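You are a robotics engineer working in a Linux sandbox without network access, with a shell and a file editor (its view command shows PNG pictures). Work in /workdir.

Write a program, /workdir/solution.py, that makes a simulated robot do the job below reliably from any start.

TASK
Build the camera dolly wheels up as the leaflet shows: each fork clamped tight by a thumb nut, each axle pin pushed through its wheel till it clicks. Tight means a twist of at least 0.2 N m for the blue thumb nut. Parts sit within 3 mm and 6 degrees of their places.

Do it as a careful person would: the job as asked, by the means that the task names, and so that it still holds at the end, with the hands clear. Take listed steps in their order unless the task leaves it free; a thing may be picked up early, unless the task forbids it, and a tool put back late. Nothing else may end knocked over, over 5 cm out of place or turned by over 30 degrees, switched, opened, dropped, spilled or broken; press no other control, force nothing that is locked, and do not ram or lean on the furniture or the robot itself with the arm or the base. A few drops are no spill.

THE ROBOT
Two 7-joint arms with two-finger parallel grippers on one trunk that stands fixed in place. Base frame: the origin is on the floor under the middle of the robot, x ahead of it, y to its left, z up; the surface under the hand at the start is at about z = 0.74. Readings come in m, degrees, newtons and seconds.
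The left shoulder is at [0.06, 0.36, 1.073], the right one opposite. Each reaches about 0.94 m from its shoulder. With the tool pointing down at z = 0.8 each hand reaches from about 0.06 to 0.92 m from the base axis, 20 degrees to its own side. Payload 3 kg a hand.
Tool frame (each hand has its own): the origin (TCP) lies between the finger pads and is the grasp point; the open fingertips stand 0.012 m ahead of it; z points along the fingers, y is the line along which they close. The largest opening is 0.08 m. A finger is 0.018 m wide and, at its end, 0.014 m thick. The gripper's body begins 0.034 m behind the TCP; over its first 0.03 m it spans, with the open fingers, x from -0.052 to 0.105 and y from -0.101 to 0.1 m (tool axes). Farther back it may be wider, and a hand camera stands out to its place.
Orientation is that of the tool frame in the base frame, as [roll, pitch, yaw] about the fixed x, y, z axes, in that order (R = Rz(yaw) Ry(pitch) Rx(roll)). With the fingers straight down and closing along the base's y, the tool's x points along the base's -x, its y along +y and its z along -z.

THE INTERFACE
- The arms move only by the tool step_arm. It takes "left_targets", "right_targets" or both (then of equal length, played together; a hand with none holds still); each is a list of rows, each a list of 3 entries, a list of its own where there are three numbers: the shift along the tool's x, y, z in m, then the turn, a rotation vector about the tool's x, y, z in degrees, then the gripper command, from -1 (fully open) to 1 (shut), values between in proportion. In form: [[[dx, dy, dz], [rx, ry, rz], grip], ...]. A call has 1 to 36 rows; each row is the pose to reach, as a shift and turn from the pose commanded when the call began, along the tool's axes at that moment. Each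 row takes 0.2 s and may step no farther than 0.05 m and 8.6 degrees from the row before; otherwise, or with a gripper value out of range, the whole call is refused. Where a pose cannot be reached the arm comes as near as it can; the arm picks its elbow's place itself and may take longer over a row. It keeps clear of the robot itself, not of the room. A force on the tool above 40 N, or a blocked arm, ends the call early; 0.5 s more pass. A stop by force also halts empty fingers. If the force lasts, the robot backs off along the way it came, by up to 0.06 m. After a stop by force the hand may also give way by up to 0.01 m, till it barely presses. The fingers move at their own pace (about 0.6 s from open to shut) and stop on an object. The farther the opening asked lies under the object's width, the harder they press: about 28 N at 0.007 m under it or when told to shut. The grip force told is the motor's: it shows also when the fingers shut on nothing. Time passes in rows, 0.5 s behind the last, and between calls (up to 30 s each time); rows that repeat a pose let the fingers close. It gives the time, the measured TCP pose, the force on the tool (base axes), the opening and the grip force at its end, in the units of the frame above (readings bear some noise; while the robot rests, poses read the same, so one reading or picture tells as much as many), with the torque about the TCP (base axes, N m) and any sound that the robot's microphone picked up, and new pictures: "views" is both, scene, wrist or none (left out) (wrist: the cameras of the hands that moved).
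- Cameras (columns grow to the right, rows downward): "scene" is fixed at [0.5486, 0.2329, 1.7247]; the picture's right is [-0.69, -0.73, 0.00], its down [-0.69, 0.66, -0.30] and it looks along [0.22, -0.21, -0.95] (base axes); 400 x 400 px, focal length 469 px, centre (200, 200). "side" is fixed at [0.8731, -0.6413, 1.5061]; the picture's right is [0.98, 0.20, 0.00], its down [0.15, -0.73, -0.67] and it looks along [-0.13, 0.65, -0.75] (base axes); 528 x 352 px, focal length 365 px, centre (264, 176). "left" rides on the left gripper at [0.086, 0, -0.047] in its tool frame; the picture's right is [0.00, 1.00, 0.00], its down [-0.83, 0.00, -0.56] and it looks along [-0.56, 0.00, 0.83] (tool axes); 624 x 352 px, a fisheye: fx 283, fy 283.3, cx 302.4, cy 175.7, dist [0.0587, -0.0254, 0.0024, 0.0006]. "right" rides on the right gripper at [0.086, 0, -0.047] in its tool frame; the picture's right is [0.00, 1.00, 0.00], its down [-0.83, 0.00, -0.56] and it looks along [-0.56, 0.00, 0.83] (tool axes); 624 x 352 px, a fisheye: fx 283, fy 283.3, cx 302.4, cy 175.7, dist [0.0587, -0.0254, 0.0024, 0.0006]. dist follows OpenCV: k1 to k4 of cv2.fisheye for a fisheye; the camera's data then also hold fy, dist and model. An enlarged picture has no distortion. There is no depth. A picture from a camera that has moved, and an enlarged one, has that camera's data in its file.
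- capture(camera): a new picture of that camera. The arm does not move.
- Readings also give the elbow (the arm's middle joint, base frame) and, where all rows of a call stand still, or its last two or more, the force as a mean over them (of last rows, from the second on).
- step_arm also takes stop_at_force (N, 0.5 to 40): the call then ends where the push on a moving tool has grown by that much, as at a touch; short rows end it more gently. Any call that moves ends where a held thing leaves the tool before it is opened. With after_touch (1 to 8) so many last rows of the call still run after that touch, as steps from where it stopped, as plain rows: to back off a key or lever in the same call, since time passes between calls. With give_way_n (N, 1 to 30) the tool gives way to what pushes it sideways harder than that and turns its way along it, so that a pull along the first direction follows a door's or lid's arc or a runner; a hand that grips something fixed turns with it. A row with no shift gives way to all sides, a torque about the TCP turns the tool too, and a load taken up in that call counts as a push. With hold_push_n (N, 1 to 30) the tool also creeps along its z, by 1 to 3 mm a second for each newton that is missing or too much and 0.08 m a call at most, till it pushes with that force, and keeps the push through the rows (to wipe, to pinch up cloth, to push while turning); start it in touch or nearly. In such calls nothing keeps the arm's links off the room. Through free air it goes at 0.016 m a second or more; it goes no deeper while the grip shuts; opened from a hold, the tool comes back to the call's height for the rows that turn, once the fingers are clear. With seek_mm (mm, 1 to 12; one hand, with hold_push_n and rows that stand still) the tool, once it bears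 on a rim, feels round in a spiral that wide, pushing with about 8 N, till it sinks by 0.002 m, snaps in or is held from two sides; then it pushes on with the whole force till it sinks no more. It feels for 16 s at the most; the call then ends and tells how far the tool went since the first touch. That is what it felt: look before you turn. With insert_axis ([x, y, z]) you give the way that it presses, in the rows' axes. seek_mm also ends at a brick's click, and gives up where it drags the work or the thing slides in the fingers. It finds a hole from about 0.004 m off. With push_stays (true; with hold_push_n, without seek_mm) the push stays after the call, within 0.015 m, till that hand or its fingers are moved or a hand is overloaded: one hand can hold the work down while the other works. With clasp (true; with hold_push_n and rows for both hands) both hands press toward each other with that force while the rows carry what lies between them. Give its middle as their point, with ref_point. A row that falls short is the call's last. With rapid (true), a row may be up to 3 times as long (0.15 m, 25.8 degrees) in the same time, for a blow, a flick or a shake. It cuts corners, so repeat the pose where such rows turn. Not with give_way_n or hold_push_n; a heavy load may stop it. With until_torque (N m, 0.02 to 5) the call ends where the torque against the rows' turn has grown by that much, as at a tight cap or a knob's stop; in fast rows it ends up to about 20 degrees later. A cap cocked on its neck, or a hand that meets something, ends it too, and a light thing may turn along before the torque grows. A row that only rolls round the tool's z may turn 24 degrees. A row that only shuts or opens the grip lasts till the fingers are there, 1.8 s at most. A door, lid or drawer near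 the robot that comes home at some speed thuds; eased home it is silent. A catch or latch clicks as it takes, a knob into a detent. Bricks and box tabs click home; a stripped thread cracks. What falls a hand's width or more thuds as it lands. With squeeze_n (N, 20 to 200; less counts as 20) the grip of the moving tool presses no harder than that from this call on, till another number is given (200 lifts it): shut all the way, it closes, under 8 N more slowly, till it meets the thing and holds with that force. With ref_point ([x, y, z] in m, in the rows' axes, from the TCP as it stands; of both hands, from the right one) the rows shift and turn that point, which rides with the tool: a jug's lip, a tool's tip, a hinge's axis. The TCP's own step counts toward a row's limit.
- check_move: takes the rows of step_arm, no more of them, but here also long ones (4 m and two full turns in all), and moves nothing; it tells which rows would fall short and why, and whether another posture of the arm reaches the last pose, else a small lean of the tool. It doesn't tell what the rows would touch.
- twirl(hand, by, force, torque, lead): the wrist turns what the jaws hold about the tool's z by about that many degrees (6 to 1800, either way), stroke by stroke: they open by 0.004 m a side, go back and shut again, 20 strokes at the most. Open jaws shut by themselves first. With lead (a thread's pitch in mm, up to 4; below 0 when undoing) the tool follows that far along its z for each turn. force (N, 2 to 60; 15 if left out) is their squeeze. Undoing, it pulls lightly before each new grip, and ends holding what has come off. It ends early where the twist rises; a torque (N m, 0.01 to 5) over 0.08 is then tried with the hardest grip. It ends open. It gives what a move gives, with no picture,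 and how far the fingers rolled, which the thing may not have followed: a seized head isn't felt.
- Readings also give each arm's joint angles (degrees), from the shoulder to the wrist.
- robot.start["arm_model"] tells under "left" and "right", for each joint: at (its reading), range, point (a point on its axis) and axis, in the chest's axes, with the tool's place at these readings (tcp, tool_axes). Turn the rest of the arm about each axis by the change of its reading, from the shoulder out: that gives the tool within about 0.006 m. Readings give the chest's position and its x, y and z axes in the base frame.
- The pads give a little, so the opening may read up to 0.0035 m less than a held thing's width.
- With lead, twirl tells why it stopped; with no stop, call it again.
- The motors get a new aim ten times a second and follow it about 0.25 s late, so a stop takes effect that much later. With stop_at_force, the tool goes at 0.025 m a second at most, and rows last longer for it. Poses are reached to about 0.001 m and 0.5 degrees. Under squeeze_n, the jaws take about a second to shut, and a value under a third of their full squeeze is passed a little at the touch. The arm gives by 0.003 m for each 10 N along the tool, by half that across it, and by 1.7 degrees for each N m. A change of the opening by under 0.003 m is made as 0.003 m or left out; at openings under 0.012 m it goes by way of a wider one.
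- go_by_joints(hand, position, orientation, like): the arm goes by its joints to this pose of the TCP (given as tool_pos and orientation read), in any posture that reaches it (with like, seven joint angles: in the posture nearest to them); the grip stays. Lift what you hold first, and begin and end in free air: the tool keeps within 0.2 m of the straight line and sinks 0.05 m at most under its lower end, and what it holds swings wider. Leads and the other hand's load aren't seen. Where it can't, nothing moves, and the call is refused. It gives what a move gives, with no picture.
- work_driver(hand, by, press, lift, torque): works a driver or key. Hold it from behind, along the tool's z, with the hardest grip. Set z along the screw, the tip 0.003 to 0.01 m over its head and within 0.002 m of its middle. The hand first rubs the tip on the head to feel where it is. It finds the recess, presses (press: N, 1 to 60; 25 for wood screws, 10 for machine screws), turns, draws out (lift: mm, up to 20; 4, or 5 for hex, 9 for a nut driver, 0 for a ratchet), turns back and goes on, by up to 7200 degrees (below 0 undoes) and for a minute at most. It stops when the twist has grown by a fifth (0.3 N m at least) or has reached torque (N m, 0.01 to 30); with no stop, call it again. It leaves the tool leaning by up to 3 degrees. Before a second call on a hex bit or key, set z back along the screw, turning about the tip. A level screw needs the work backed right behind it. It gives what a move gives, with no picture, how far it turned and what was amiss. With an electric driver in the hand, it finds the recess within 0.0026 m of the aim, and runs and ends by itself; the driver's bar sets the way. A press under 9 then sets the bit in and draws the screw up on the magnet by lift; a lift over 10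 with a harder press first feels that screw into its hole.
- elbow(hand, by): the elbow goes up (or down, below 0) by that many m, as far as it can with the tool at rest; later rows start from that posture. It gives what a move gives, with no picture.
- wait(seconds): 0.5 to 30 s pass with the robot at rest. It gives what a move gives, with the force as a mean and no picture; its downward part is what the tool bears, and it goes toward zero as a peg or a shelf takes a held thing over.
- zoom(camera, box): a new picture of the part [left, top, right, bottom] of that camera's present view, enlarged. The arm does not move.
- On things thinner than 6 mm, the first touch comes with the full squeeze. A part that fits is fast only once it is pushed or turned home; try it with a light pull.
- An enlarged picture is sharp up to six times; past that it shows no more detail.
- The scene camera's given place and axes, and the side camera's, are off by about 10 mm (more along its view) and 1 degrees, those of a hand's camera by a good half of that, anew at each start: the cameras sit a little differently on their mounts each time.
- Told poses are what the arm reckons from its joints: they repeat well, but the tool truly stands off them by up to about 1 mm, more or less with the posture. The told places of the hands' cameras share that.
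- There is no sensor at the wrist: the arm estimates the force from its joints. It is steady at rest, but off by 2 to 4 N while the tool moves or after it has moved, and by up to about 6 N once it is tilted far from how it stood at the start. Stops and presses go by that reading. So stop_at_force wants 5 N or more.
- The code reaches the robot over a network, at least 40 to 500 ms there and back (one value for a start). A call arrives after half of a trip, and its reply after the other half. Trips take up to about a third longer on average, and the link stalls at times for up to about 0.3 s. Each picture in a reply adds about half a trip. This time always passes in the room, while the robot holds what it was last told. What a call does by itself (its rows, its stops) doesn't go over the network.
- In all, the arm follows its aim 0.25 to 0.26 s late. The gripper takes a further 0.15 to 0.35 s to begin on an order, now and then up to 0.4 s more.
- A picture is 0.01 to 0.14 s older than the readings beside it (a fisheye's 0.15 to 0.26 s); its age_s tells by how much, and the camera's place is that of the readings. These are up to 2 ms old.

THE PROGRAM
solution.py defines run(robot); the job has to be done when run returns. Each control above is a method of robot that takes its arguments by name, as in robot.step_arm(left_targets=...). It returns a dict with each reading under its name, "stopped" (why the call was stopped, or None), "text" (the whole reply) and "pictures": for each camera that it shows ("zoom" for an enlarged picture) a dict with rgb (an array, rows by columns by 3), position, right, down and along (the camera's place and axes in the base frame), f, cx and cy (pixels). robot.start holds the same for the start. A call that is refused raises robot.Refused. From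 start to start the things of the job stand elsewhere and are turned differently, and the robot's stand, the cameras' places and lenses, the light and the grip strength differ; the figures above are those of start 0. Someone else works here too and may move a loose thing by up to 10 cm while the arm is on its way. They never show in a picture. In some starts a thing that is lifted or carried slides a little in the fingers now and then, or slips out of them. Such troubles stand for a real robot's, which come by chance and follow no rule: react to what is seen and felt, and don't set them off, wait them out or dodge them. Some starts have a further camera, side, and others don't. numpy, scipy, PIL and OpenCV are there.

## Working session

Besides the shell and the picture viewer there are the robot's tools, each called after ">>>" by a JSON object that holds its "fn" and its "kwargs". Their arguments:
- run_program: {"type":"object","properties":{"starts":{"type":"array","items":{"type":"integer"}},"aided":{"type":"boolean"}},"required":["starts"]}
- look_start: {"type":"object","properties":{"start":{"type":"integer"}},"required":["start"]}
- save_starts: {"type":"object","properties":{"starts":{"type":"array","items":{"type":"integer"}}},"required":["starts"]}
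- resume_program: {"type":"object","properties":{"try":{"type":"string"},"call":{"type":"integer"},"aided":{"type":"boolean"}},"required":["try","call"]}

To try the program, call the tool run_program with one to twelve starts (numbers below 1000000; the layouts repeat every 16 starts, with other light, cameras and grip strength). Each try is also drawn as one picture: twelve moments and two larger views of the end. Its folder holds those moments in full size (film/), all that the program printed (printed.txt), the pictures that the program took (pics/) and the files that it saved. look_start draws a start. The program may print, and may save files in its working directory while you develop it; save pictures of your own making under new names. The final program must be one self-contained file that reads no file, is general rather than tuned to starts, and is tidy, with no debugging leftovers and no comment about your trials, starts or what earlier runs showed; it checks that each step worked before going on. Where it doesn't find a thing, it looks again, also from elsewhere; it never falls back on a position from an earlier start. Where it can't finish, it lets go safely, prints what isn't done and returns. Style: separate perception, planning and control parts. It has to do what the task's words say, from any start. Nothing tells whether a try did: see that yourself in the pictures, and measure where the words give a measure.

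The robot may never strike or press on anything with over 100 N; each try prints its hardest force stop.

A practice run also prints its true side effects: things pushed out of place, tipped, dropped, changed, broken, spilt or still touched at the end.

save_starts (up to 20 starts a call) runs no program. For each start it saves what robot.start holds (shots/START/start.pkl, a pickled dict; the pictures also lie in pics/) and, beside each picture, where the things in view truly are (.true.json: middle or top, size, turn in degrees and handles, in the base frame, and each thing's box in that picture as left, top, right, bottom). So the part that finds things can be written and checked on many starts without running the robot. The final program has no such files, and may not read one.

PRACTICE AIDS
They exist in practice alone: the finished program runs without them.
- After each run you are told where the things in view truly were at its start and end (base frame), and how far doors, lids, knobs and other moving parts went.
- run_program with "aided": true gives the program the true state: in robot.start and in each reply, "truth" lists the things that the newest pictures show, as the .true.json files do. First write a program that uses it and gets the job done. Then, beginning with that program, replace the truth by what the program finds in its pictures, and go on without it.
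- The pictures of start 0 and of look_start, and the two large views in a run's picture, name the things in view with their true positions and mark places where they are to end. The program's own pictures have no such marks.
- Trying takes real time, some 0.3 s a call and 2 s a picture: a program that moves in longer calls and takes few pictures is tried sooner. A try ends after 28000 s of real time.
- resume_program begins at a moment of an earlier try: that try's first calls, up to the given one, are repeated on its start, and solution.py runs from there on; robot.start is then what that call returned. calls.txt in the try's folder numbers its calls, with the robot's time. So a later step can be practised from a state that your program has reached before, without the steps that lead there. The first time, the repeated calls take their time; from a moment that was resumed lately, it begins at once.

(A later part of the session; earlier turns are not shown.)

View /workdir/runs/016_start16/film.png

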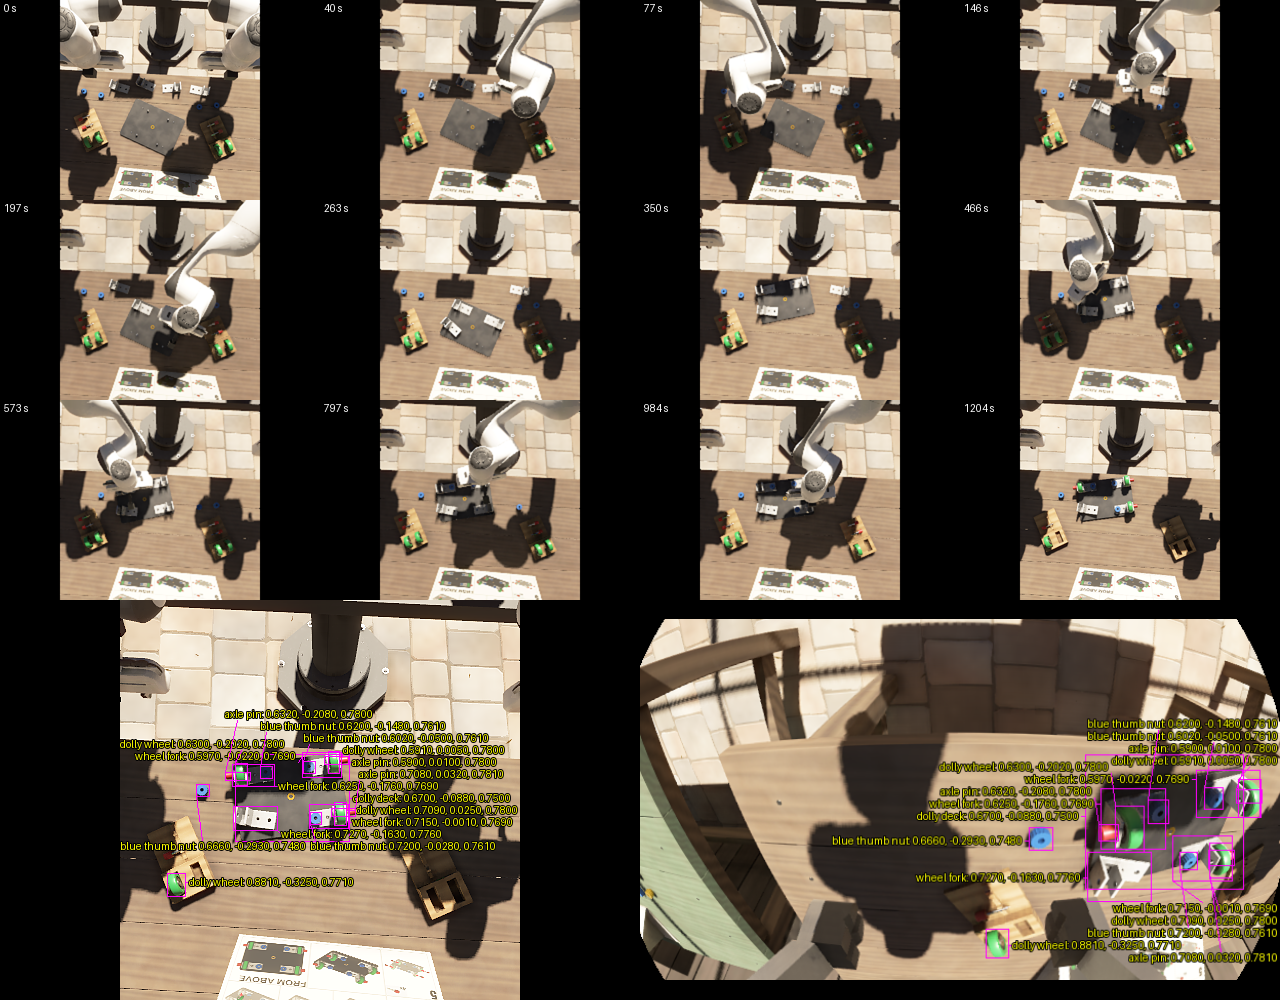

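```bash
cd /workdir && cat > lg.sh <<'E'
#!/bin/bash
# lg.sh RUN from to : compact log
sed -n "${2:-1},${3:-9999}p" /workdir/runs/$1*/log.txt | sed -E 's/\["(left|right) joints allow[^"]*"\]//; s/"(left|right) joints allow[^"]*",? ?//; s/\{.stop_at_force.: ([0-9]+)\.?0?\}/sf\1/; s/step_arm //; s/stopped in row ([0-9]+) \((left|right) hand\): the force on the tool changed.*/TOUCH\1/; s/the commanded pose is now the measured one//; s/ +/ /g' | cut -c1-190
E
chmod +x lg.sh; ./lg.sh 016 215 420
```

```text
 240.3 #103 == note_parts fork
 240.3 #103 detect 27 fork 5.8s 0.53[ 808.5 -131.6]/-127 0.27[ 896. -324.1]/-148 0.22[ 853.1 -336.9]/-51 0.19[ 826.2 -362.2]/-149 0.00[ 647.5 -100.2]/-96
 240.3 #103 detect 28 fork 4.6s 0.71[619.7 162.1]/80 0.55[779.1 59.5]/68 0.55[798.8 110.4]/-111 0.46[718. -93.6]/-110 0.34[ 811.2 -137.1]/-128
 240.3 #103 == advance fork
 240.3 #103 == draw_deck left near left [-160. -80. 0.]
 263.5 #104 r 9 [ 519.8 -399.8 960.2] hd 0.0 F [2.0, -1.9, -1.2] Tz -0.05 w 29.9/0 j7 -3.2 
 264.9 #105 l 2 [520.4 399.8 960. ] hd -0.2 F [0.4, 1.0, -0.1] Tz 0.0 w 26.0/0 j7 -5.0 
 268.6 #106 l 16 [763.1 21.6 827.6] hd -111.2 F [0.4, -0.6, 0.2] Tz -0.02 w 26.0/0 j7 -78.8 
 268.6 #107 look 29
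 268.6 #107 relocate 29 fork 0.81 [-0.3 -0.6 -0.1 -0. 0. -1.1] at [763.2 21.4 747.9] 67.7 col 1.00
 270.1 #108 l 3 [762.5 21.6 779.4] hd -112.2 F [1.2, 0.2, -0.9] Tz -0.1 w 26.0/0 j7 -80.0 
 271.7 #109 l 5 sf8 [763.3 20.7 765.4] hd -112.4 F [1.3, -0.1, -0.6] Tz 0.2 w 26.0/0 j7 -80.1 
 273.1 #110 l 2 [763. 20.8 765.2] hd -112.5 F [1.5, -0.4, -0.6] Tz 0.15 w 7.3/42 j7 -80.1 
 277.7 #111 l 20 [603.4 -58. 765.2] hd -112.3 F [5.2, 2.9, 0.0] Tz -0.04 w 7.3/42 j7 -62.4 
 279.5 #112 l 2 [603.3 -58. 765.1] hd -112.3 F [1.5, -0.2, -0.1] Tz -0.06 w 22.1/0 j7 -62.4 
 280.9 #113 l 4 [602.3 -59.4 805.7] hd -112.3 F [0.5, 0.7, -1.2] Tz -0.16 w 22.1/0 j7 -62.8 
 280.9 #113 == find_deck left
 285.1 #114 l 18 [607.7 -93.6 971.1] hd -0.2 F [0.2, 0.2, -1.4] Tz -0.07 w 22.1/0 j7 37.3 
 285.1 #115 look 30
 285.1 #115 == note_deck 
 285.1 #115 detect 30 deck 3.8s 0.57[675.2 -90.1]/104
 285.1 #115 == advance fork
 285.1 #115 == fetch left fork far left
 290.4 #116 l 2 [607.8 -93.5 971.2] hd -0.3 F [0.4, 0.1, -1.4] Tz -0.07 w 48.1/0 j7 37.2 
 293.2 #117 l 11 [789.2 86.2 831.4] hd -21.1 F [0.5, 0.4, 0.3] Tz 0.1 w 48.1/0 j7 0.7 
 293.2 #118 look 31
 293.2 #118 relocate 31 fork 0.13 [ 0.3 14. -0. -0. 0. 1.5] at [821.9 131.1 740. ] -109.9 col 1.00
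 293.2 #118 !! fetch a fork is no longer where it was
 293.2 #118 !! advance a fork is no longer where it was
 293.2 #118 == recover fork 2
 295.2 #119 l 2 [789.1 86.1 831.5] hd -21.1 F [0.4, 0.4, 0.3] Tz 0.09 w 60.3/0 j7 0.7 
 296.4 #120 l 3 [788.7 86. 860.5] hd -21.1 F [0.9, -0.1, -0.9] Tz 0.03 w 60.3/0 j7 0.7 
 296.4 #120 == overview left 2
 298.9 #121 l 9 [717. 183.1 974. ] hd 34.9 F [0.8, 0.2, -1.2] Tz -0.21 w 60.3/0 j7 45.2 
 298.9 #122 look 32
 301.6 #123 l 9 [715.8 -69. 973.8] hd 34.8 F [0.8, 0.7, -1.4] Tz 0.05 w 60.3/0 j7 65.8 
 301.6 #124 look 33
 301.6 #124 == note_deck 
 301.6 #124 detect 32 deck 4.8s 0.15[779.1 177. ]/88 0.12[872.2 174.1]/87
 301.6 #124 detect 33 deck 4.5s 0.54[674.6 -88. ]/104
 301.6 #124 == note_parts fork
 301.6 #124 detect 32 fork 3.8s 0.34[873.9 264.5]/119 0.31[776.1 208.4]/-61 0.28[801.2 245.6]/-150 0.28[834.3 214. ]/21 0.22[908. 235.4]/-168
 301.6 #124 detect 33 fork 4.6s 0.29[ 736. -166.7]/-93 0.19[768.9 208.9]/-109 0.13[ 776.6 -165. ]/-98 0.01[ 735.5 -219.8]/90
 301.6 #124 == overview right 2
 323.5 #125 l 16 [518.9 400.3 957.3] hd 0.0 F [0.9, -0.6, -1.3] Tz -0.02 w 60.3/0 j7 -4.1 
 326.7 #126 r 9 [ 718.8 -238.9 987.6] hd -34.9 F [1.9, -2.6, -1.1] Tz -0.22 w 29.9/0 j7 38.9 
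 326.7 #127 look 34
 329.3 #128 r 9 [718.2 10.6 987.2] hd -35.0 F [0.3, -1.6, -1.5] Tz -0.07 w 29.9/0 j7 59.8 
 329.3 #129 look 35
 329.3 #129 == note_parts fork
 329.3 #129 detect 32 fork 4.2s 0.34[873.9 264.5]/119 0.31[776.1 208.4]/-61 0.28[801.2 245.6]/-150 0.28[834.3 214. ]/21 0.22[908. 235.4]/-168
 329.3 #129 detect 33 fork 4.1s 0.29[ 736. -166.7]/-93 0.19[768.9 208.9]/-109 0.13[ 776.6 -165. ]/-98 0.01[ 735.5 -219.8]/90
 329.3 #129 detect 34 fork 3.8s 0.37[ 770.7 -325.7]/-150 0.26[ 737.9 -166.4]/-91 0.23[ 862.6 -311.3]/-61 0.20[ 809.5 -340.2]/-160 0.18[ 723.5 -351.9]/29
 329.3 #129 detect 35 fork 4.4s 0.37[ 836.1 -287.8]/-150 0.35[ 738.4 -174.1]/-92 0.35[ 789. -314.9]/30 0.20[ 875.8 -321.5]/-58 0.04[ 738.4 -228.4]/90
 329.3 #129 == advance fork
 349.6 #130 r 15 [ 518.8 -399.4 960.4] hd -0.2 F [1.0, -0.4, -0.8] Tz -0.07 w 29.9/0 j7 -3.1 
 349.6 #130 == fetch left fork far left
 351.0 #131 l 2 [519.1 400.1 957.4] hd 0.0 F [0.4, -0.2, -0.3] Tz -0.04 w 48.1/0 j7 -4.1 
 353.6 #132 l 10 [625.1 188.9 831.7] hd -9.5 F [0.0, -0.2, -0.4] Tz 0.23 w 48.1/0 j7 4.9 
 353.6 #133 look 36
 353.6 #133 relocate 36 fork 0.80 [-2.6 -0.8 -0.2 0. -0. -0.1] at [615.3 131.9 739.8] 80.0 col 1.00
 355.2 #134 l 2 [624.4 186. 798.7] hd -10.3 F [-0.1, 1.1, -0.7] Tz -0.01 w 48.1/0 j7 3.4 
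 357.6 #135 l 9 sf8 [625.2 186.3 769.1] hd -10.3 F [0.8, 0.2, -0.7] Tz 0.13 w 48.1/0 j7 3.7 
 359.5 #136 l 2 [625.2 186.3 769.1] hd -10.0 F [0.6, 0.4, -0.3] Tz 0.1 w 29.9/42 j7 4.0 
 360.9 #137 l 4 [625.2 186.7 801.1] hd -9.9 F [-0.6, 0.7, -1.5] Tz -0.15 w 29.9/42 j7 4.4 
 360.9 #137 == mount_fork left far left 
 360.9 #137 == place left fork far left 15.0 1.8
 360.9 #137 == bring left fork far left 
 363.3 #138 l 9 [733.3 34.6 800.1] hd 14.0 F [0.1, 0.9, -1.1] Tz 0.1 w 29.9/42 j7 36.6 
 363.3 #139 look 37
 363.3 #139 held_pose 37 fork 0.79 [-0.4 0. 0.5 -0.8 -0.3 -0.1] at [746.8 -19. 770.4] 103.9 col 1.00
 363.3 #139 relocate 37 deck 0.54 [ 1.7 2.8 -0.1 0. 0. -0.4] at [671.4 -87.1 739.9] 103.7 col 1.00
 363.3 #139 == set_down left fork 15.0 1.8
 364.9 #140 l 2 [705.5 29.5 798.5] hd 14.0 F [-0.1, 1.0, -1.1] Tz -0.03 w 29.9/42 j7 36.7 
 365.9 #141 l 2 [705.6 30. 791.9] hd 13.5 F [0.0, 1.1, -1.4] Tz 0.04 w 29.9/42 j7 36.6 
 367.0 #142 l 6 sf8 [705.5 29.8 789.7] hd 13.5 F [0.2, 1.5, -0.1] Tz 0.01 w 29.9/42 j7 36.5 TOUCH3
 368.0 #143 l 2 [704.7 29.5 798.2] hd 13.9 F [-0.1, 1.0, -0.6] Tz -0.14 w 29.9/42 j7 37.2 
 368.0 #143 == bring left fork far left 
 369.4 #144 l 4 [731.7 36.9 799.9] hd 14.0 F [0.5, -1.0, -1.8] Tz -0.05 w 29.9/42 j7 36.3 
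 369.4 #145 look 38
 369.4 #145 held_pose 38 fork 0.76 [-0.4 0.1 0.6 -0.9 -0.2 -0.1] at [745. -17. 770.7] 103.9 col 1.00
 369.4 #145 relocate 38 deck 0.62 [-1.8 -1.5 -0.2 0. 0. 0.3] at [673.3 -88.5 739.8] 104.1 col 1.00
 369.4 #145 == set_down left fork 15.0 1.8
 371.0 #146 l 2 [705.8 27.5 798. ] hd 14.0 F [0.2, 0.4, -2.3] Tz -0.09 w 29.9/42 j7 37.4 
 372.0 #147 l 2 [706.7 28.6 791.9] hd 14.0 F [0.0, 0.6, -2.6] Tz 0.1 w 29.9/42 j7 36.9 
 373.9 #148 l 6 sf8 [706.9 28. 777.3] hd 14.5 F [1.1, -0.3, 0.0] Tz 0.11 w 29.9/42 j7 37.5 TOUCH6
 375.1 #149 l 2 [706.9 28. 777.2] hd 14.5 F [1.2, -0.3, -0.3] Tz 0.12 w 41.9/0 j7 37.5 
 376.5 #150 l 4 [706.9 28.4 817.2] hd 14.5 F [-0.4, -0.1, -0.8] Tz -0.23 w 41.9/0 j7 37.7 
 376.5 #151 look 39
 376.5 #151 relocate 39 fork 0.82 [-0.3 -0.7 -0.3 -0.5 -0.4 0.3] at [720.1 -25.5 747.4] 104.3 col 1.00
 376.5 #151 == advance fork
 376.5 #151 !! advance no fork is at hand
 376.5 #151 == recover fork 3
 378.3 #152 l 2 [706.9 28.3 817.1] hd 14.5 F [-0.3, -0.1, -0.8] Tz -0.23 w 53.8/0 j7 37.7 
 379.7 #153 l 4 [706.6 28.5 859.9] hd 14.5 F [1.9, 0.2, -1.1] Tz -0.06 w 53.8/0 j7 38.0 
 379.7 #153 == overview left 3
 382.1 #154 l 9 [695.3 272.7 985. ] hd 0.0 F [0.0, -0.1, -1.3] Tz -0.03 w 53.8/0 j7 4.6 
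 382.1 #155 look 40
 384.7 #156 l 9 [694.5 22.1 984.1] hd 0.0 F [-1.7, -0.1, -0.3] Tz -0.03 w 53.8/0 j7 25.1 
 384.7 #157 look 41
 384.7 #157 == note_deck 
 384.7 #157 detect 40 deck 4.1s 0.18[860.2 176.8]/115 0.17[815.6 362.6]/0
 384.7 #157 detect 41 deck 3.9s 0.62[674.2 -88.5]/104
 384.7 #157 == note_parts fork
 384.7 #157 detect 40 fork 5.3s 0.28[779. 257.5]/29 0.28[850.1 289. ]/-161 0.28[872.2 258.9]/110 0.26[923.8 291.5]/-178 0.09[886.2 210.9]/99
 384.7 #157 detect 41 fork 5.0s 0.58[596.8 -28.1]/103 0.39[715.4 1.6]/102 0.28[709.9 56.1]/-90 0.27[812.3 197.8]/21 0.21[879.1 231.3]/-149
 384.7 #157 == overview right 3
 406.5 #158 l 13 [519.6 401.3 961.9] hd -0.1 F [1.7, 0.7, -0.1] Tz -0.08 w 53.8/0 j7 -3.6 
 408.5 #159 r 7 [ 696.7 -329.5 997.4] hd -0.1 F [3.0, -1.1, -2.4] Tz -0.03 w 29.9/0 j7 -1.3 
 408.5 #160 look 42
 411.1 #161 r 9 [695.7 -79. 998.1] hd -0.1 F [1.3, -3.1, 0.0] Tz -0.14 w 29.9/0 j7 19.7 
 411.1 #162 look 43
 411.1 #162 == note_parts fork
 411.1 #162 detect 40 fork 6.3s 0.28[779. 257.5]/29 0.28[850.1 289. ]/-161 0.28[872.2 258.9]/110 0.26[923.8 291.5]/-178 0.09[886.2 210.9]/99
 411.1 #162 detect 41 fork 6.7s 0.58[596.8 -28.1]/103 0.39[715.4 1.6]/102 0.28[709.9 56.1]/-90 0.27[812.3 197.8]/21 0.21[879.1 231.3]/-149
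 411.1 #162 detect 42 fork 7.5s 0.44[ 637.4 -177.9]/-72 0.30[ 867.3 -306.4]/-61 0.29[ 886.6 -354.9]/107 0.22[ 738.5 -157.4]/-91 0.22[ 772.7 -318.2]/31
 411.1 #162 detect 43 fork 6.5s 0.49[714.2 4.3]/105 0.40[603. -56.9]/-75 0.35[ 638.5 -182.8]/-76 0.25[707.6 58.6]/-88 0.23[ 738.3 -164.3]/-93
 411.1 #162 == advance nut
 411.1 #162 == fetch right nut near right
 440.0 #163 r 2 [696.7 -78.6 998.1] hd -0.1 F [1.2, -3.0, -0.6] Tz -0.17 w 40.0/0 j7 19.7 
 443.1 #164 r 12 [ 655.6 -374.9 818.1] hd 0.2 F [-0.5, -2.2, -1.0] Tz 0.01 w 40.0/0 j7 -9.3 
 443.1 #165 look 44
 443.1 #165 relocate 44 nut 0.80 [-2. -0.5 0. 0. 0. -0. ] at [ 652.3 -374.8 740. ] 0.0 col 1.00
 444.4 #166 r 2 [ 651.7 -374.1 783. ] hd -0.2 F [0.4, -3.2, 0.4] Tz -0.01 w 40.0/0 j7 -9.5 
 446.6 #167 r 8 sf8 [ 652.9 -374.8 755.6] hd 0.1 F [0.9, -1.4, -0.2] Tz -0.08 w 40.0/0 j7 -10.5 
 448.1 #168 r 2 [ 652.9 -374.9 755.7] hd 0.1 F [0.8, -1.4, 0.0] Tz -0.07 w 25.0/42 j7 -10.5 
 449.5 #169 r 4 [ 653.1 -374.9 787.5] hd 0.1 F [-1.2, -2.9, -2.7] Tz -0.13 w 25.0/42 j7 -9.7 
 449.5 #169 == mount_nut right near right 
 449.5 #169 == bring right nut near right 
 454.1 #170 r 20 [ 625.9 -216.6 830.1] hd 139.7 F [1.4, -3.3, 0.0] Tz -0.06 w 24.7/42 j7 -116.5 
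 456.8 #171 r 10 [ 615.8 -154.4 791.6] hd -165.9 F [0.2, -2.3, -0.2] Tz -0.08 w 24.7/42 j7 -156.6 
 456.8 #172 look 45
 456.8 #172 held_pose 45 nut 0.78 [ 2.4 0.1 -3.9 -0.1 -0.8 -0. ] at [ 613.5 -155. 772.2] -165.9 col 0.50
 456.8 #172 relocate 45 fork 0.72 [ 1.6 0.8 -0.5 -0. 0. 1.9] at [ 629.4 -153. 747.5] -74.1 col 1.00
 456.8 #172 == set_down right nut 3 1.8
 458.7 #173 r 2 [ 631.8 -152.2 789.4] hd -164.2 F [1.2, -1.9, -1.8] Tz -0.05 w 24.7/42 j7 -158.0 
 459.7 #174 r 2 [ 630.8 -152.4 782.7] hd -163.7 F [0.1, -1.2, 0.0] Tz 0.05 w 24.7/42 j7 -159.0 
 460.9 #175 r 3 sf8 [ 632.2 -152.4 778.6] hd -164.2 F [-2.1, -0.2, 2.4] Tz 0.08 w 24.7/42 j7 -157.5 
 465.5 #176 r 20 [ 628.8 -155.4 777.5] hd 53.5 F [2.1, -3.3, 5.4] Tz 0.0 w 24.7/42 j7 -36.6 
 469.3 #177 r 16 [ 628.8 -155.1 777. ] hd -59.3 F [-2.3, -11.3, 5.7] Tz 0.01 w 24.7/42 j7 58.8 
 471.1 #178 r 2 [ 628.8 -155.1 777.1] hd -59.3 F [0.0, -3.3, -0.8] Tz 0.04 w 36.7/0 j7 58.7 
 472.5 #179 r 4 [ 628.1 -150.6 814.1] hd -59.3 F [1.1, -1.3, -2.3] Tz -0.12 w 36.7/0 j7 61.0 
 472.5 #179 == inspect right near right nut [0. 0. 1.] 9.0
 475.3 #180 r 11 [ 624.6 -190.9 842.6] hd 16.0 F [0.2, -2.3, 0.7] Tz -0.15 w 36.7/0 j7 -7.3 
 475.3 #181 look 46
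 475.3 #181 relocate 46 fork 0.79 [ 2. -0.9 0.1 0. 0. -0.3] at [ 629.1 -155.2 747.6] -74.3 col 1.00
 475.3 #181 along_its_way 46 nut 0.74 [-0.2 -0. 7.9 0. -0.2 -0. ]
 475.3 #181 == turn_nut right near right 7.866856191638249
 477.1 #182 r 2 [ 624.7 -190.9 842.5] hd 15.9 F [0.2, -2.2, 0.7] Tz -0.15 w 36.7/0 j7 -7.2 
 481.6 #183 r 20 [ 627.6 -163.1 807.3] hd 171.3 F [-0.1, -1.4, 0.0] Tz 0.13 w 36.7/0 j7 -142.3 
 483.4 #184 r 6 [ 628.8 -154.9 798.8] hd -150.3 F [0.6, -1.6, -0.9] Tz -0.11 w 36.7/0 j7 -174.3 
 485.4 #185 r 7 sf8 [ 628.7 -155.5 774.7] hd -150.0 F [0.6, -1.4, 0.6] Tz 0.0 w 36.7/0 j7 -174.8 
 486.9 #186 r 2 [ 628.6 -155.5 774.7] hd -149.9 F [-0.2, -0.9, 0.4] Tz 0.04 w 25.0/42 j7 -174.8 
 490.1 #187 r 13 [ 629. -156.8 773.7] hd -70.3 F [0.3, -5.1, -1.1] Tz 0.04 w 25.0/42 j7 65.0 
 491.4 #188 r 2 [ 629.2 -155.5 774. ] hd -69.8 F [1.0, -2.8, -0.9] Tz 0.08 w 33.8/0 j7 64.6 
 494.4 #189 r 12 [ 629.2 -155.5 774. ] hd -169.7 F [2.3, -2.0, -0.5] Tz -0.15 w 33.8/0 j7 -158.1 
 495.4 #190 r 2 sf8 [ 629.2 -155.5 773.9] hd -170.2 F [1.7, -1.5, -0.7] Tz -0.14 w 33.8/0 j7 -157.7 
 496.8 #191 r 2 [ 629.3 -155.6 773.9] hd -170.2 F [1.7, -2.2, -0.5] Tz -0.15 w 25.2/42 j7 -157.7 
 500.1 #192 r 12 [ 628.9 -155.8 773. ] hd -73.1 F [0.8, -3.5, 0.1] Tz 0.05 w 25.2/42 j7 67.0 
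 501.3 #193 r 2 [ 628.9 -155.8 773. ] hd -73.1 F [0.7, -2.9, 0.1] Tz 0.02 w 34.1/0 j7 67.1 
 504.4 #194 r 12 [ 628.9 -156. 773.3] hd -170.8 F [1.0, -3.0, 1.9] Tz -0.14 w 34.1/0 j7 -157.2 
 505.4 #195 r 2 sf8 [ 628.7 -154.7 773.3] hd -171.1 F [1.6, -2.2, 1.2] Tz -0.15 w 34.1/0 j7 -156.9 
 506.8 #196 r 2 [ 629.7 -154.9 773.4] hd -171.1 F [0.3, -4.0, 0.8] Tz -0.15 w 25.0/42 j7 -156.9 
 509.8 #197 r 12 [ 628.5 -154.4 772.4] hd -72.9 F [-4.1, -1.8, 2.3] Tz -0.14 w 25.0/42 j7 66.7 
 511.0 #198 r 2 [ 629.6 -154.6 772.4] hd -72.9 F [0.2, -1.5, 0.5] Tz -0.12 w 34.1/0 j7 66.8 
 514.0 #199 r 12 [ 628.8 -154.2 772.8] hd -170.3 F [1.6, -1.5, -0.2] Tz -0.08 w 34.1/0 j7 -156.5 
 515.0 #200 r 2 sf8 [ 629.2 -155.5 771.7] hd -171.2 F [0.8, -1.2, -1.7] Tz 0.03 w 34.1/0 j7 -155.7 
 516.3 #201 r 2 [ 629.2 -155.3 771.7] hd -171.2 F [0.9, -0.6, -1.7] Tz 0.06 w 24.7/42 j7 -155.7 
 519.3 #202 r 12 [ 628.9 -155.4 770.9] hd -72.2 F [-1.8, -2.2, -1.5] Tz -0.07 w 24.7/42 j7 66.0 
 520.5 #203 r 2 [ 629.8 -155.2 770.9] hd -71.7 F [2.1, -2.9, -2.6] Tz -0.08 w 33.8/0 j7 65.7 
 523.5 #204 r 12 [ 629.1 -155.4 770.5] hd -170.4 F [1.5, -1.2, 0.1] Tz 0.02 w 33.8/0 j7 -156.5 
 524.5 #205 r 2 sf8 [ 629.3 -155.4 772.2] hd -170.9 F [2.7, -1.6, -1.5] Tz -0.07 w 33.8/0 j7 -156.7 
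 525.7 #206 r 2 [ 629.3 -155.5 772.2] hd -170.9 F [2.6, -1.9, -1.5] Tz -0.03 w 24.7/42 j7 -156.7 
 528.7 #207 r 12 [ 628.9 -155.6 771.3] hd -72.8 F [-2.1, -3.2, -0.1] Tz -0.1 w 24.4/42 j7 66.9 
 530.1 #208 r 2 [ 629.9 -155.6 771.1] hd -72.5 F [1.0, -2.1, -0.7] Tz -0.05 w 34.6/0 j7 66.6 
 533.1 #209 r 12 [ 629.3 -154.6 771.4] hd -171.0 F [2.8, -1.1, -2.0] Tz 0.01 w 34.6/0 j7 -156.8 
 534.1 #210 r 2 sf8 [ 629.2 -155.5 771.5] hd -171.1 F [0.8, 0.8, 0.1] Tz -0.02 w 34.3/0 j7 -157.0 
 535.5 #211 r 2 [ 629.2 -155.6 771.4] hd -171.1 F [1.3, -0.5, -0.5] Tz 0.0 w 24.7/42 j7 -156.9 
 538.5 #212 r 12 [ 628.9 -155.8 770.8] hd -73.4 F [0.6, -2.5, -0.8] Tz -0.03 w 24.7/41 j7 67.1 
 539.9 #213 r 2 [ 628.9 -155.9 770.7] hd -72.9 F [0.3, -3.5, -0.6] Tz 0.0 w 34.6/0 j7 66.6 
 542.8 #214 r 12 [ 629.3 -155.4 770.9] hd -170.9 F [0.5, 1.6, -0.4] Tz 0.04 w 34.6/0 j7 -157.3 
 543.8 #215 r 2 sf8 [ 629.3 -155.3 769.9] hd -171.5 F [0.3, -0.5, 1.0] Tz 0.05 w 34.6/0 j7 -156.1 
 545.4 #216 r 2 [ 629.3 -155.7 770.1] hd -171.5 F [0.8, -1.3, 0.9] Tz 0.02 w 25.0/42 j7 -156.5 
 548.4 #217 r 12 [ 629. -155.7 769.2] hd -73.0 F [0.0, -1.2, 2.7] Tz 0.02 w 25.0/42 j7 66.8 
 549.8 #218 r 2 [ 629. -156.1 768.5] hd -73.0 F [0.1, -2.8, -0.3] Tz 0.11 w 33.8/0 j7 66.8 
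 553.0 #219 r 12 [ 628.7 -155.1 769. ] hd -170.7 F [1.0, 1.1, -1.2] Tz -0.01 w 33.5/0 j7 -156.7 
 554.0 #220 r 2 sf8 [ 628.7 -155.3 769.1] hd -170.8 F [0.6, 1.4, -0.9] Tz -0.03 w 33.5/0 j7 -156.6 
 555.4 #221 r 2 [ 629.1 -156. 769.4] hd -171.0 F [-0.3, -0.9, -1.4] Tz -0.04 w 25.0/42 j7 -156.7 
 558.4 #222 r 12 [ 628.9 -156.3 768.9] hd -72.6 F [-1.3, -2.0, 2.9] Tz 0.22 w 25.0/42 j7 66.3 
 559.8 #223 r 2 [ 628.8 -155.2 767.8] hd -72.8 F [0.3, -1.8, 0.8] Tz 0.0 w 33.8/0 j7 66.6 
 562.8 #224 r 12 [ 629.3 -155. 768.4] hd -170.6 F [0.4, -1.3, 0.7] Tz 0.0 w 33.8/0 j7 -157.1 
 563.8 #225 r 2 sf8 [ 629.2 -155.3 768.8] hd -171.1 F [-0.1, -0.6, -0.3] Tz 0.02 w 33.5/0 j7 -156.9 
 565.0 #226 r 2 [ 628.9 -156.3 768.9] hd -171.1 F [0.7, -4.6, -0.8] Tz -0.14 w 24.7/42 j7 -156.8 
 568.0 #227 r 12 [ 628.5 -155.8 768.8] hd -73.0 F [0.1, -2.0, 1.2] Tz 0.02 w 25.2/42 j7 66.4 
 569.5 #228 r 2 [ 629.4 -155.9 767.3] hd -73.1 F [0.9, -0.7, -2.1] Tz -0.04 w 34.1/0 j7 66.4 
 572.6 #229 r 12 [ 628.6 -155.1 768.4] hd -171.2 F [0.3, 2.9, -0.1] Tz 0.02 w 33.5/0 j7 -156.4 
 573.6 #230 r 2 sf8 [ 629.1 -155. 768.3] hd -171.4 F [-1.7, 2.3, 2.1] Tz -0.1 w 33.8/0 j7 -156.2 
 575.0 #231 r 2 [ 629.5 -156.2 767.9] hd -171.5 F [2.7, -2.5, 0.4] Tz -0.22 w 25.0/42 j7 -156.2 
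 578.1 #232 r 12 [ 628.8 -156.5 766.5] hd -72.4 F [-4.8, -5.2, 0.5] Tz 0.32 w 25.2/42 j7 65.8 
 579.9 #233 r 2 [ 628.8 -156.5 766.5] hd -72.5 F [0.2, -1.8, -0.8] Tz -0.04 w 34.1/0 j7 66.0 
 581.3 #234 r 4 [ 629.2 -156. 806.1] hd -72.5 F [1.4, -2.6, -0.3] Tz -0.01 w 34.1/0 j7 68.1 
 581.3 #234 == inspect right near right nut [0. 0. 1.] 9.0
 584.5 #235 r 13 [ 624.5 -192.9 842.5] hd 15.5 F [1.8, -1.4, -0.3] Tz -0.11 w 34.1/0 j7 -12.0 
 584.5 #236 look 47
 584.5 #236 relocate 47 fork 0.81 [ 0.6 -1.3 0. 0. 0. 0.3] at [ 628. -156.1 747.6] -74.0 col 1.00
 584.5 #236 along_its_way 47 nut 0.80 [-0. 0. 1.2 -0.1 -0. -0. ]
```

```bash
cd /workdir && ./lg.sh 016 421 660 | grep -v -E '^ *[0-9.]+ #[0-9]+ [lr] (2|12) ' 
```

```text
 584.5 #236 == advance nut
 587.7 #237 r 10 [ 519.3 -400.1 959.9] hd 0.1 F [0.4, -1.2, -0.4] Tz 0.01 w 34.1/0 j7 -0.7 
 587.7 #237 == fetch left nut near left
 591.7 #239 l 10 [687.4 240.6 817.8] hd -14.7 F [0.7, 0.1, 0.5] Tz 0.11 w 39.8/0 j7 -6.3 
 591.7 #240 look 48
 591.7 #240 relocate 48 nut 0.16 [-11.8 -3.7 -0. 0. 0. -0. ] at [675.2 236.7 740. ] 0.0 col 0.50
 591.7 #240 !! fetch a nut is no longer where it was
 591.7 #240 !! advance a nut is no longer where it was
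 591.7 #240 == recover nut 0
 594.9 #242 l 4 [686.8 240.6 860.1] hd -14.7 F [0.6, 0.8, -0.7] Tz -0.21 w 52.0/0 j7 -6.0 
 594.9 #242 == overview left 0
 596.5 #243 l 5 [695.2 273.5 984.5] hd -0.3 F [-0.1, -0.5, -0.8] Tz -0.18 w 52.0/0 j7 4.1 
 596.5 #244 look 49
 599.1 #245 l 9 [695.2 22.9 984.5] hd -0.2 F [1.1, -0.1, -1.1] Tz 0.04 w 52.0/0 j7 24.9 
 599.1 #246 look 50
 599.1 #246 == note_deck 
 599.1 #246 detect 49 deck 4.7s 0.20[812.7 235.1]/0 0.18[890.5 190.8]/111
 599.1 #246 detect 50 deck 4.4s 0.54[674. -91.8]/103 0.18[644.6 33.8]/103
 599.1 #246 == note_parts nut
 599.1 #246 detect 49 nut 0.1s 0.80[602.4 275.2]/0 0.77[698. 161.6]/0
 599.1 #246 detect 50 nut 0.1s 0.88[700.2 160.7]/0 0.31[ 626.7 -152.8]/0
 599.1 #246 == advance nut
 599.1 #246 == fetch left nut near left
 613.0 #248 l 11 [601.4 273.8 816.6] hd -14.7 F [0.8, -0.7, 0.0] Tz -0.06 w 39.8/0 j7 -9.3 
 613.0 #249 look 51
 613.0 #249 relocate 51 nut 0.81 [-0.7 -1.6 0. -0. 0. 0.1] at [601.7 273.6 740. ] 0.1 col 1.00
 616.6 #251 l 9 sf8 [602.4 273.9 756.2] hd -14.7 F [-0.1, 0.1, -0.6] Tz 0.09 w 39.8/0 j7 -10.0 
 619.4 #253 l 4 [602.2 273.6 787.3] hd -14.7 F [-0.2, -0.8, -0.9] Tz -0.1 w 25.0/42 j7 -9.5 
 619.4 #253 == mount_nut left near left 
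 619.4 #253 == bring left nut near left 
 623.0 #254 l 15 [613.8 -54.4 790.8] hd 12.9 F [0.2, -0.7, 0.2] Tz 0.09 w 25.0/42 j7 45.7 
 623.0 #255 look 52
 623.0 #255 held_pose 52 nut 0.84 [ 1.2 -0.4 -2.4 0.1 -0.9 0. ] at [615.1 -54.6 772.9] 12.9 col 0.58
 623.0 #255 relocate 52 fork 0.83 [-1. -0.4 0. -0. -0. -0.6] at [604.7 -57.9 748. ] 102.8 col 1.00
 623.0 #255 == set_down left nut 3 1.8
 626.6 #258 l 3 sf8 [603.8 -57.1 777. ] hd 12.9 F [0.4, 1.1, 0.4] Tz 0.07 w 25.0/42 j7 45.7 TOUCH3
 631.2 #259 l 20 [605.4 -56.5 776.3] hd -129.9 F [-6.0, 4.9, 4.9] Tz 0.12 w 25.0/42 j7 -78.2 
 634.6 #260 l 14 [605.2 -57.8 776. ] hd 133.0 F [0.8, 3.6, 3.0] Tz 0.01 w 24.7/42 j7 -166.3 
 638.0 #262 l 4 [604.5 -59.2 814.7] hd 133.0 F [0.0, 0.2, 0.2] Tz -0.08 w 36.9/0 j7 -167.0 
 638.0 #262 == inspect left near left nut [0. 0. 1.] 9.0
 640.5 #263 l 9 [611.6 -20.5 842.8] hd -167.1 F [1.3, 0.2, -0.5] Tz -0.09 w 36.9/0 j7 -115.7 
 640.5 #264 look 53
 640.5 #264 relocate 53 fork 0.92 [ 0.9 0.5 -0. -0. 0. 0.1] at [604.1 -57.2 748. ] 102.8 col 1.00
 640.5 #264 along_its_way 53 nut 0.79 [ 0.1 0. 6.7 -0.1 0.3 -0. ]
 640.5 #264 == turn_nut left near left 6.669796660775319
 646.4 #266 l 20 [606. -45.3 813.4] hd -8.9 F [0.2, 0.2, 0.0] Tz -0.04 w 33.8/0 j7 28.8 
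 649.0 #267 l 10 [604.2 -57.4 800. ] hd 62.4 F [1.3, 0.3, -1.3] Tz -0.09 w 33.8/0 j7 92.7 
 651.1 #268 l 8 sf8 [603.6 -57.3 773.9] hd 62.3 F [0.2, 0.2, 0.1] Tz 0.0 w 33.8/0 j7 92.6 
 656.0 #270 l 14 [603.7 -57.6 773. ] hd 134.4 F [1.3, -0.9, 0.1] Tz 0.06 w 24.7/42 j7 -163.4 
 660.4 #272 l 13 [604.1 -57.5 773.2] hd 43.1 F [1.2, -0.1, -0.7] Tz -0.02 w 34.6/0 j7 75.4 
 666.0 #275 l 13 [602.4 -56.2 771.9] hd 132.5 F [-4.4, 1.3, 1.2] Tz -0.01 w 24.7/42 j7 -165.3 
 671.0 #277 l 13 [604. -56.1 771.8] hd 43.8 F [0.7, 0.0, -0.1] Tz 0.03 w 33.8/0 j7 75.9 
 676.6 #280 l 13 [603.2 -57.4 771.7] hd 132.4 F [0.7, 1.1, -0.6] Tz -0.08 w 24.7/42 j7 -165.4 
 681.1 #282 l 13 [604.2 -57.8 771.4] hd 43.0 F [1.3, 0.5, -0.8] Tz 0.0 w 33.8/0 j7 75.2 
 686.7 #285 l 13 [602.7 -56.7 771.6] hd 132.3 F [-0.9, 1.3, 2.5] Tz -0.03 w 24.4/42 j7 -165.5 
 691.7 #287 l 13 [603.6 -57. 771.1] hd 43.9 F [1.8, 0.9, 0.1] Tz 0.05 w 34.6/0 j7 75.8 
 697.1 #290 l 13 [602.9 -56.6 769.9] hd 132.4 F [-2.9, 2.6, -0.1] Tz -0.04 w 24.7/42 j7 -165.6 
 702.1 #292 l 13 [604.2 -57.3 769.9] hd 43.8 F [1.4, 0.4, 0.2] Tz 0.02 w 34.6/0 j7 76.1 
 707.8 #295 l 13 [602.9 -57. 769. ] hd 132.5 F [-2.2, 1.8, -0.9] Tz -0.05 w 24.7/42 j7 -165.3 
 712.1 #297 l 13 [604.1 -57.6 769.1] hd 43.4 F [3.0, -3.0, 1.0] Tz 0.04 w 34.3/0 j7 75.3 
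 717.7 #300 l 13 [602.6 -56.4 767.9] hd 132.6 F [-4.4, 0.6, -0.8] Tz -0.1 w 24.7/42 j7 -165.1 
 722.7 #302 l 13 [604.3 -56.6 768.1] hd 43.8 F [1.3, -1.6, 0.9] Tz 0.0 w 34.6/0 j7 75.9 
 728.5 #305 l 13 [604.8 -56.5 767.5] hd 132.9 F [2.5, 3.4, -0.2] Tz -0.05 w 24.7/42 j7 -165.2 
 733.1 #307 l 13 [603.2 -57.9 766.5] hd 43.2 F [0.7, 0.0, -0.5] Tz 0.03 w 34.6/0 j7 74.9 
 738.5 #310 l 13 [605.3 -56.8 769.1] hd 133.1 F [2.0, -0.2, 1.1] Tz 0.04 w 24.4/42 j7 -164.9 
 741.3 #312 l 4 [604.5 -56.7 808.5] hd 132.8 F [1.7, 1.8, -0.9] Tz -0.26 w 34.6/0 j7 -165.9 
 741.3 #312 == inspect left near left nut [0. 0. 1.] 9.0
 743.7 #313 l 9 [611.3 -19.9 843.1] hd -167.2 F [0.1, 0.0, -1.0] Tz -0.14 w 34.6/0 j7 -114.2 
 743.7 #314 look 54
 743.7 #314 relocate 54 fork 0.89 [ 1.7 -0.4 0. -0. 0. 1.4] at [604. -55.4 748. ] 104.2 col 1.00
 743.7 #314 along_its_way 54 nut 0.82 [-0. -0. 1.3 -0. -0. -0. ]
 743.7 #314 == inspect left near left nut [0. 0. 1.] 9.0
 745.2 #316 look 55
 745.2 #316 relocate 55 fork 0.92 [ 0.3 -0.1 0. -0. 0. 0. ] at [604.1 -55.1 748. ] 104.2 col 1.00
 745.2 #316 along_its_way 55 nut 0.80 [ 0. 0. 1.2 -0. -0. 0. ]
 745.2 #316 == turn_nut left near left 1.2144574442013436
 751.1 #318 l 20 [605.6 -43.5 812.9] hd -8.2 F [1.0, 0.6, -0.3] Tz 0.03 w 34.6/0 j7 30.6 
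 753.7 #319 l 10 [603.5 -55.2 799.8] hd 62.8 F [-0.2, 0.1, -0.6] Tz 0.03 w 34.6/0 j7 94.4 
 756.0 #320 l 9 sf8 [604.5 -55.1 768.8] hd 62.8 F [0.3, 0.2, 0.3] Tz 0.19 w 34.6/0 j7 94.2 
 760.8 #322 l 14 [603.6 -55.2 768.8] hd 133.4 F [-2.0, 1.0, 2.5] Tz 0.05 w 24.4/42 j7 -163.4 
 765.7 #324 l 13 [604.5 -55.6 768.1] hd 42.2 F [1.0, -1.3, 0.1] Tz -0.06 w 34.3/0 j7 76.5 
 771.3 #327 l 13 [604.2 -54.1 768.9] hd 131.1 F [1.5, 0.0, 4.8] Tz 0.05 w 24.7/42 j7 -165.2 
 776.2 #329 l 13 [603.9 -54.8 767.5] hd 41.6 F [0.7, 0.5, -0.9] Tz -0.01 w 34.6/0 j7 75.5 
 781.8 #332 l 13 [604.7 -53.6 768.1] hd 130.9 F [2.4, 2.5, -1.1] Tz 0.07 w 24.7/42 j7 -165.2 
 786.4 #334 l 13 [604.1 -54.5 767.8] hd 41.3 F [0.9, 0.4, 0.0] Tz 0.04 w 34.6/0 j7 75.9 
 792.0 #337 l 13 [604.8 -54.6 768.5] hd 130.5 F [1.3, 2.7, -1.2] Tz -0.01 w 24.7/42 j7 -165.9 
 794.7 #339 l 4 [604.1 -55.2 808.2] hd 130.5 F [-0.7, -0.2, -1.0] Tz -0.08 w 34.6/0 j7 -166.6 
 794.7 #339 == inspect left near left nut [0. 0. 1.] 9.0
 797.2 #340 l 9 [610.3 -17.9 843. ] hd -165.7 F [0.9, -0.5, -1.0] Tz -0.12 w 34.6/0 j7 -110.9 
 797.2 #341 look 56
 797.2 #341 relocate 56 fork 0.90 [ 1. -1.2 0.1 -0. 0. -1.9] at [605. -53.8 748.1] 102.4 col 1.00
 797.2 #341 along_its_way 56 nut 0.82 [-0.1 0. 1.2 -0.1 -0. -0. ]
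 797.2 #341 == advance nut
 797.2 #341 == fetch left nut far left
 804.0 #343 l 20 [695.8 152.6 839.7] hd -7.8 F [0.5, -1.0, -0.4] Tz 0.01 w 40.6/0 j7 14.6 
 805.2 #344 l 3 [700.3 160.6 816.9] hd -0.1 F [0.3, 0.8, 0.3] Tz 0.02 w 40.6/0 j7 20.9 
 805.2 #345 look 57
 805.2 #345 relocate 57 nut 0.78 [-2.7 0.3 -0. 0. 0. 0. ] at [697.5 161. 740. ] -0.0 col 1.00
 809.1 #347 l 9 sf8 [697.2 160.8 755.4] hd 0.3 F [-0.1, 1.0, 0.1] Tz 0.13 w 40.6/0 j7 21.7 
 811.9 #349 l 4 [697. 161. 787.6] hd 0.4 F [-0.2, 0.4, -0.4] Tz -0.03 w 24.7/42 j7 21.5 
 811.9 #349 == mount_nut left far left 
 811.9 #349 == bring left nut far left 
 814.7 #350 l 11 [733.4 -25.6 791.1] hd 12.1 F [0.6, 0.5, -0.7] Tz 0.01 w 24.7/42 j7 43.9 
 814.7 #351 look 58
 814.7 #351 held_pose 58 nut 0.75 [ 2.1 -0.4 -0.5 0.1 -0.2 0. ] at [735.5 -25.5 775.1] 12.1 col 0.75
 814.7 #351 relocate 58 fork 0.79 [-2.8 1.3 -0. -0. -0. -0.9] at [721.5 -31.1 748.1] 101.5 col 1.00
 814.7 #351 == set_down left nut 3 1.8
 818.5 #354 l 3 sf8 [719.8 -31.1 775.5] hd 11.7 F [-2.4, 2.4, 3.3] Tz 0.13 w 24.7/42 j7 44.0 
 823.1 #355 l 20 [722.9 -29.2 774.6] hd -130.8 F [-5.0, 4.2, 5.3] Tz 0.01 w 24.7/43 j7 -88.8 
 826.3 #356 l 13 [723.1 -31.9 774.3] hd 139.3 F [-4.3, 4.6, 6.1] Tz -0.01 w 24.7/42 j7 -173.8 
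 829.3 #358 l 4 [722.9 -32.5 811. ] hd 139.3 F [1.0, 0.7, -0.5] Tz -0.03 w 36.9/0 j7 -173.7 
 829.3 #358 == inspect left far left nut [0. 0. 1.] 9.0
 831.5 #359 l 8 [729.3 6.4 843.5] hd -168.9 F [0.1, -0.5, 0.4] Tz -0.11 w 36.9/0 j7 -126.9 
 831.5 #360 look 59
 831.5 #360 relocate 59 fork 0.90 [0.9 0.1 0. 0. 0. 0.1] at [721.2 -30.2 748.1] 101.6 col 1.00
 831.5 #360 along_its_way 59 nut 0.86 [-0.2 -0. 7.2 -0.1 -0. -0. ]
 831.5 #360 == turn_nut left far left 7.221667548566302
 837.5 #362 l 20 [724.4 -18.8 814.8] hd -9.8 F [1.8, 0.5, -0.1] Tz -0.08 w 36.9/0 j7 23.3 
 840.3 #363 l 11 [721.7 -30.3 799.7] hd 69.6 F [1.3, 1.5, 0.3] Tz -0.01 w 36.9/0 j7 97.6 
 842.5 #364 l 8 sf8 [721.4 -30.2 775. ] hd 69.6 F [1.3, 1.2, 0.5] Tz 0.08 w 36.9/0 j7 97.5 
 847.3 #366 l 14 [721.2 -30.4 773.4] hd 137.0 F [0.6, 0.3, -1.5] Tz 0.06 w 25.0/42 j7 -176.5 
 851.9 #368 l 13 [721.2 -30.8 773.6] hd 59.1 F [0.7, 0.1, -2.3] Tz -0.04 w 34.1/0 j7 87.9 
 857.5 #371 l 13 [720.3 -29.3 773.3] hd 135.3 F [-2.6, 2.1, 2.1] Tz -0.02 w 24.7/42 j7 -178.2 
 862.7 #373 l 13 [721.1 -29.4 772.5] hd 59.5 F [1.9, 1.2, -1.3] Tz 0.03 w 34.6/0 j7 86.7 
 868.3 #376 l 13 [721.1 -30.2 772.5] hd 137.3 F [-0.1, 0.1, 3.1] Tz -0.07 w 24.7/42 j7 -177.2 
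 872.9 #378 l 13 [721.3 -30.6 772.1] hd 60.1 F [0.5, 0.2, -1.8] Tz -0.06 w 34.6/0 j7 87.5 
 878.5 #381 l 13 [720.9 -30.1 771.1] hd 137.5 F [2.2, 0.3, -0.8] Tz 0.07 w 25.2/42 j7 -176.6 
 883.1 #383 l 13 [720.8 -30.3 771.1] hd 59.4 F [1.8, 0.1, -0.1] Tz -0.03 w 34.1/0 j7 87.3 
 888.7 #386 l 13 [721. -30.1 769.5] hd 136.5 F [-3.1, 0.7, 0.2] Tz -0.02 w 25.0/42 j7 -177.6 
 893.3 #388 l 13 [721.4 -30. 769.4] hd 59.6 F [1.8, 0.8, -0.8] Tz -0.09 w 33.8/0 j7 87.3 
 898.9 #391 l 13 [721. -29.8 769.7] hd 136.8 F [-3.2, 2.0, 0.8] Tz 0.01 w 24.4/42 j7 -177.5 
 903.3 #393 l 13 [721.2 -30.1 770. ] hd 60.0 F [0.9, 0.3, -0.8] Tz -0.09 w 34.6/0 j7 87.6 
 908.9 #396 l 13 [721.5 -30.4 768.5] hd 137.4 F [0.7, 1.4, 0.0] Tz 0.08 w 25.2/42 j7 -176.2 
 913.5 #398 l 13 [721.5 -30.3 767.7] hd 59.2 F [0.6, 0.7, -0.6] Tz -0.07 w 34.1/0 j7 87.0 
 919.1 #401 l 13 [721.9 -30. 769. ] hd 137.2 F [4.4, 0.0, 0.8] Tz 0.24 w 25.2/42 j7 -176.6 
 923.7 #403 l 13 [721.5 -29.6 767.5] hd 59.1 F [1.4, 0.1, -1.4] Tz -0.11 w 34.1/0 j7 87.5 
 929.3 #406 l 13 [720.4 -31.3 769. ] hd 136.8 F [-2.4, 1.1, 0.2] Tz 0.24 w 25.0/41 j7 -177.3 
 933.8 #408 l 13 [720.7 -31.5 768.5] hd 59.3 F [0.9, 0.9, 0.4] Tz -0.11 w 34.1/0 j7 87.4 
 939.4 #411 l 13 [721.5 -30.1 768.8] hd 137.4 F [0.0, 2.0, 2.3] Tz 0.13 w 25.0/42 j7 -176.2 
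 942.2 #413 l 4 [721. -29.9 808.3] hd 137.0 F [1.7, 0.9, -1.6] Tz -0.18 w 33.8/0 j7 -176.4 
 942.2 #413 == inspect left far left nut [0. 0. 1.] 9.0
 944.4 #414 l 8 [729.1 7. 842.7] hd -168.3 F [1.1, 0.5, -0.8] Tz -0.05 w 33.8/0 j7 -126.5 
 944.4 #415 look 60
 944.4 #415 relocate 60 fork 0.87 [ 0.3 -0.7 -0.1 -0. 0. -0.5] at [721.8 -29.8 748. ] 101.1 col 1.00
 944.4 #415 along_its_way 60 nut 0.84 [ 0. 0.1 1. -0.1 0.1 -0. ]
 944.4 #415 == advance wheel
 944.4 #415 == fetch left wheel near left
 951.0 #417 l 20 [822.2 234.3 851.2] hd -9.8 F [0.9, 1.1, -0.5] Tz -0.16 w 30.9/0 j7 2.1 
 952.5 #418 l 5 [841.6 279.7 853.1] hd 21.6 F [1.1, 0.7, 0.0] Tz 0.06 w 30.9/0 j7 32.1 
 952.5 #419 look 61
 952.5 #419 relocate 61 wheel 0.81 [ 0.8 -0.1 -0.1 -0. 0. 3.7] at [861.8 288.3 770.9] 115.1 col 1.00
 956.0 #421 l 8 sf8 [856.5 284.9 793.7] hd 25.2 F [0.9, 1.6, 0.1] Tz 0.0 w 30.9/0 j7 35.3 
 958.8 #423 l 4 [856.7 285.8 825.4] hd 25.1 F [1.5, 1.4, -1.5] Tz -0.09 w 17.4/42 j7 35.2 
```

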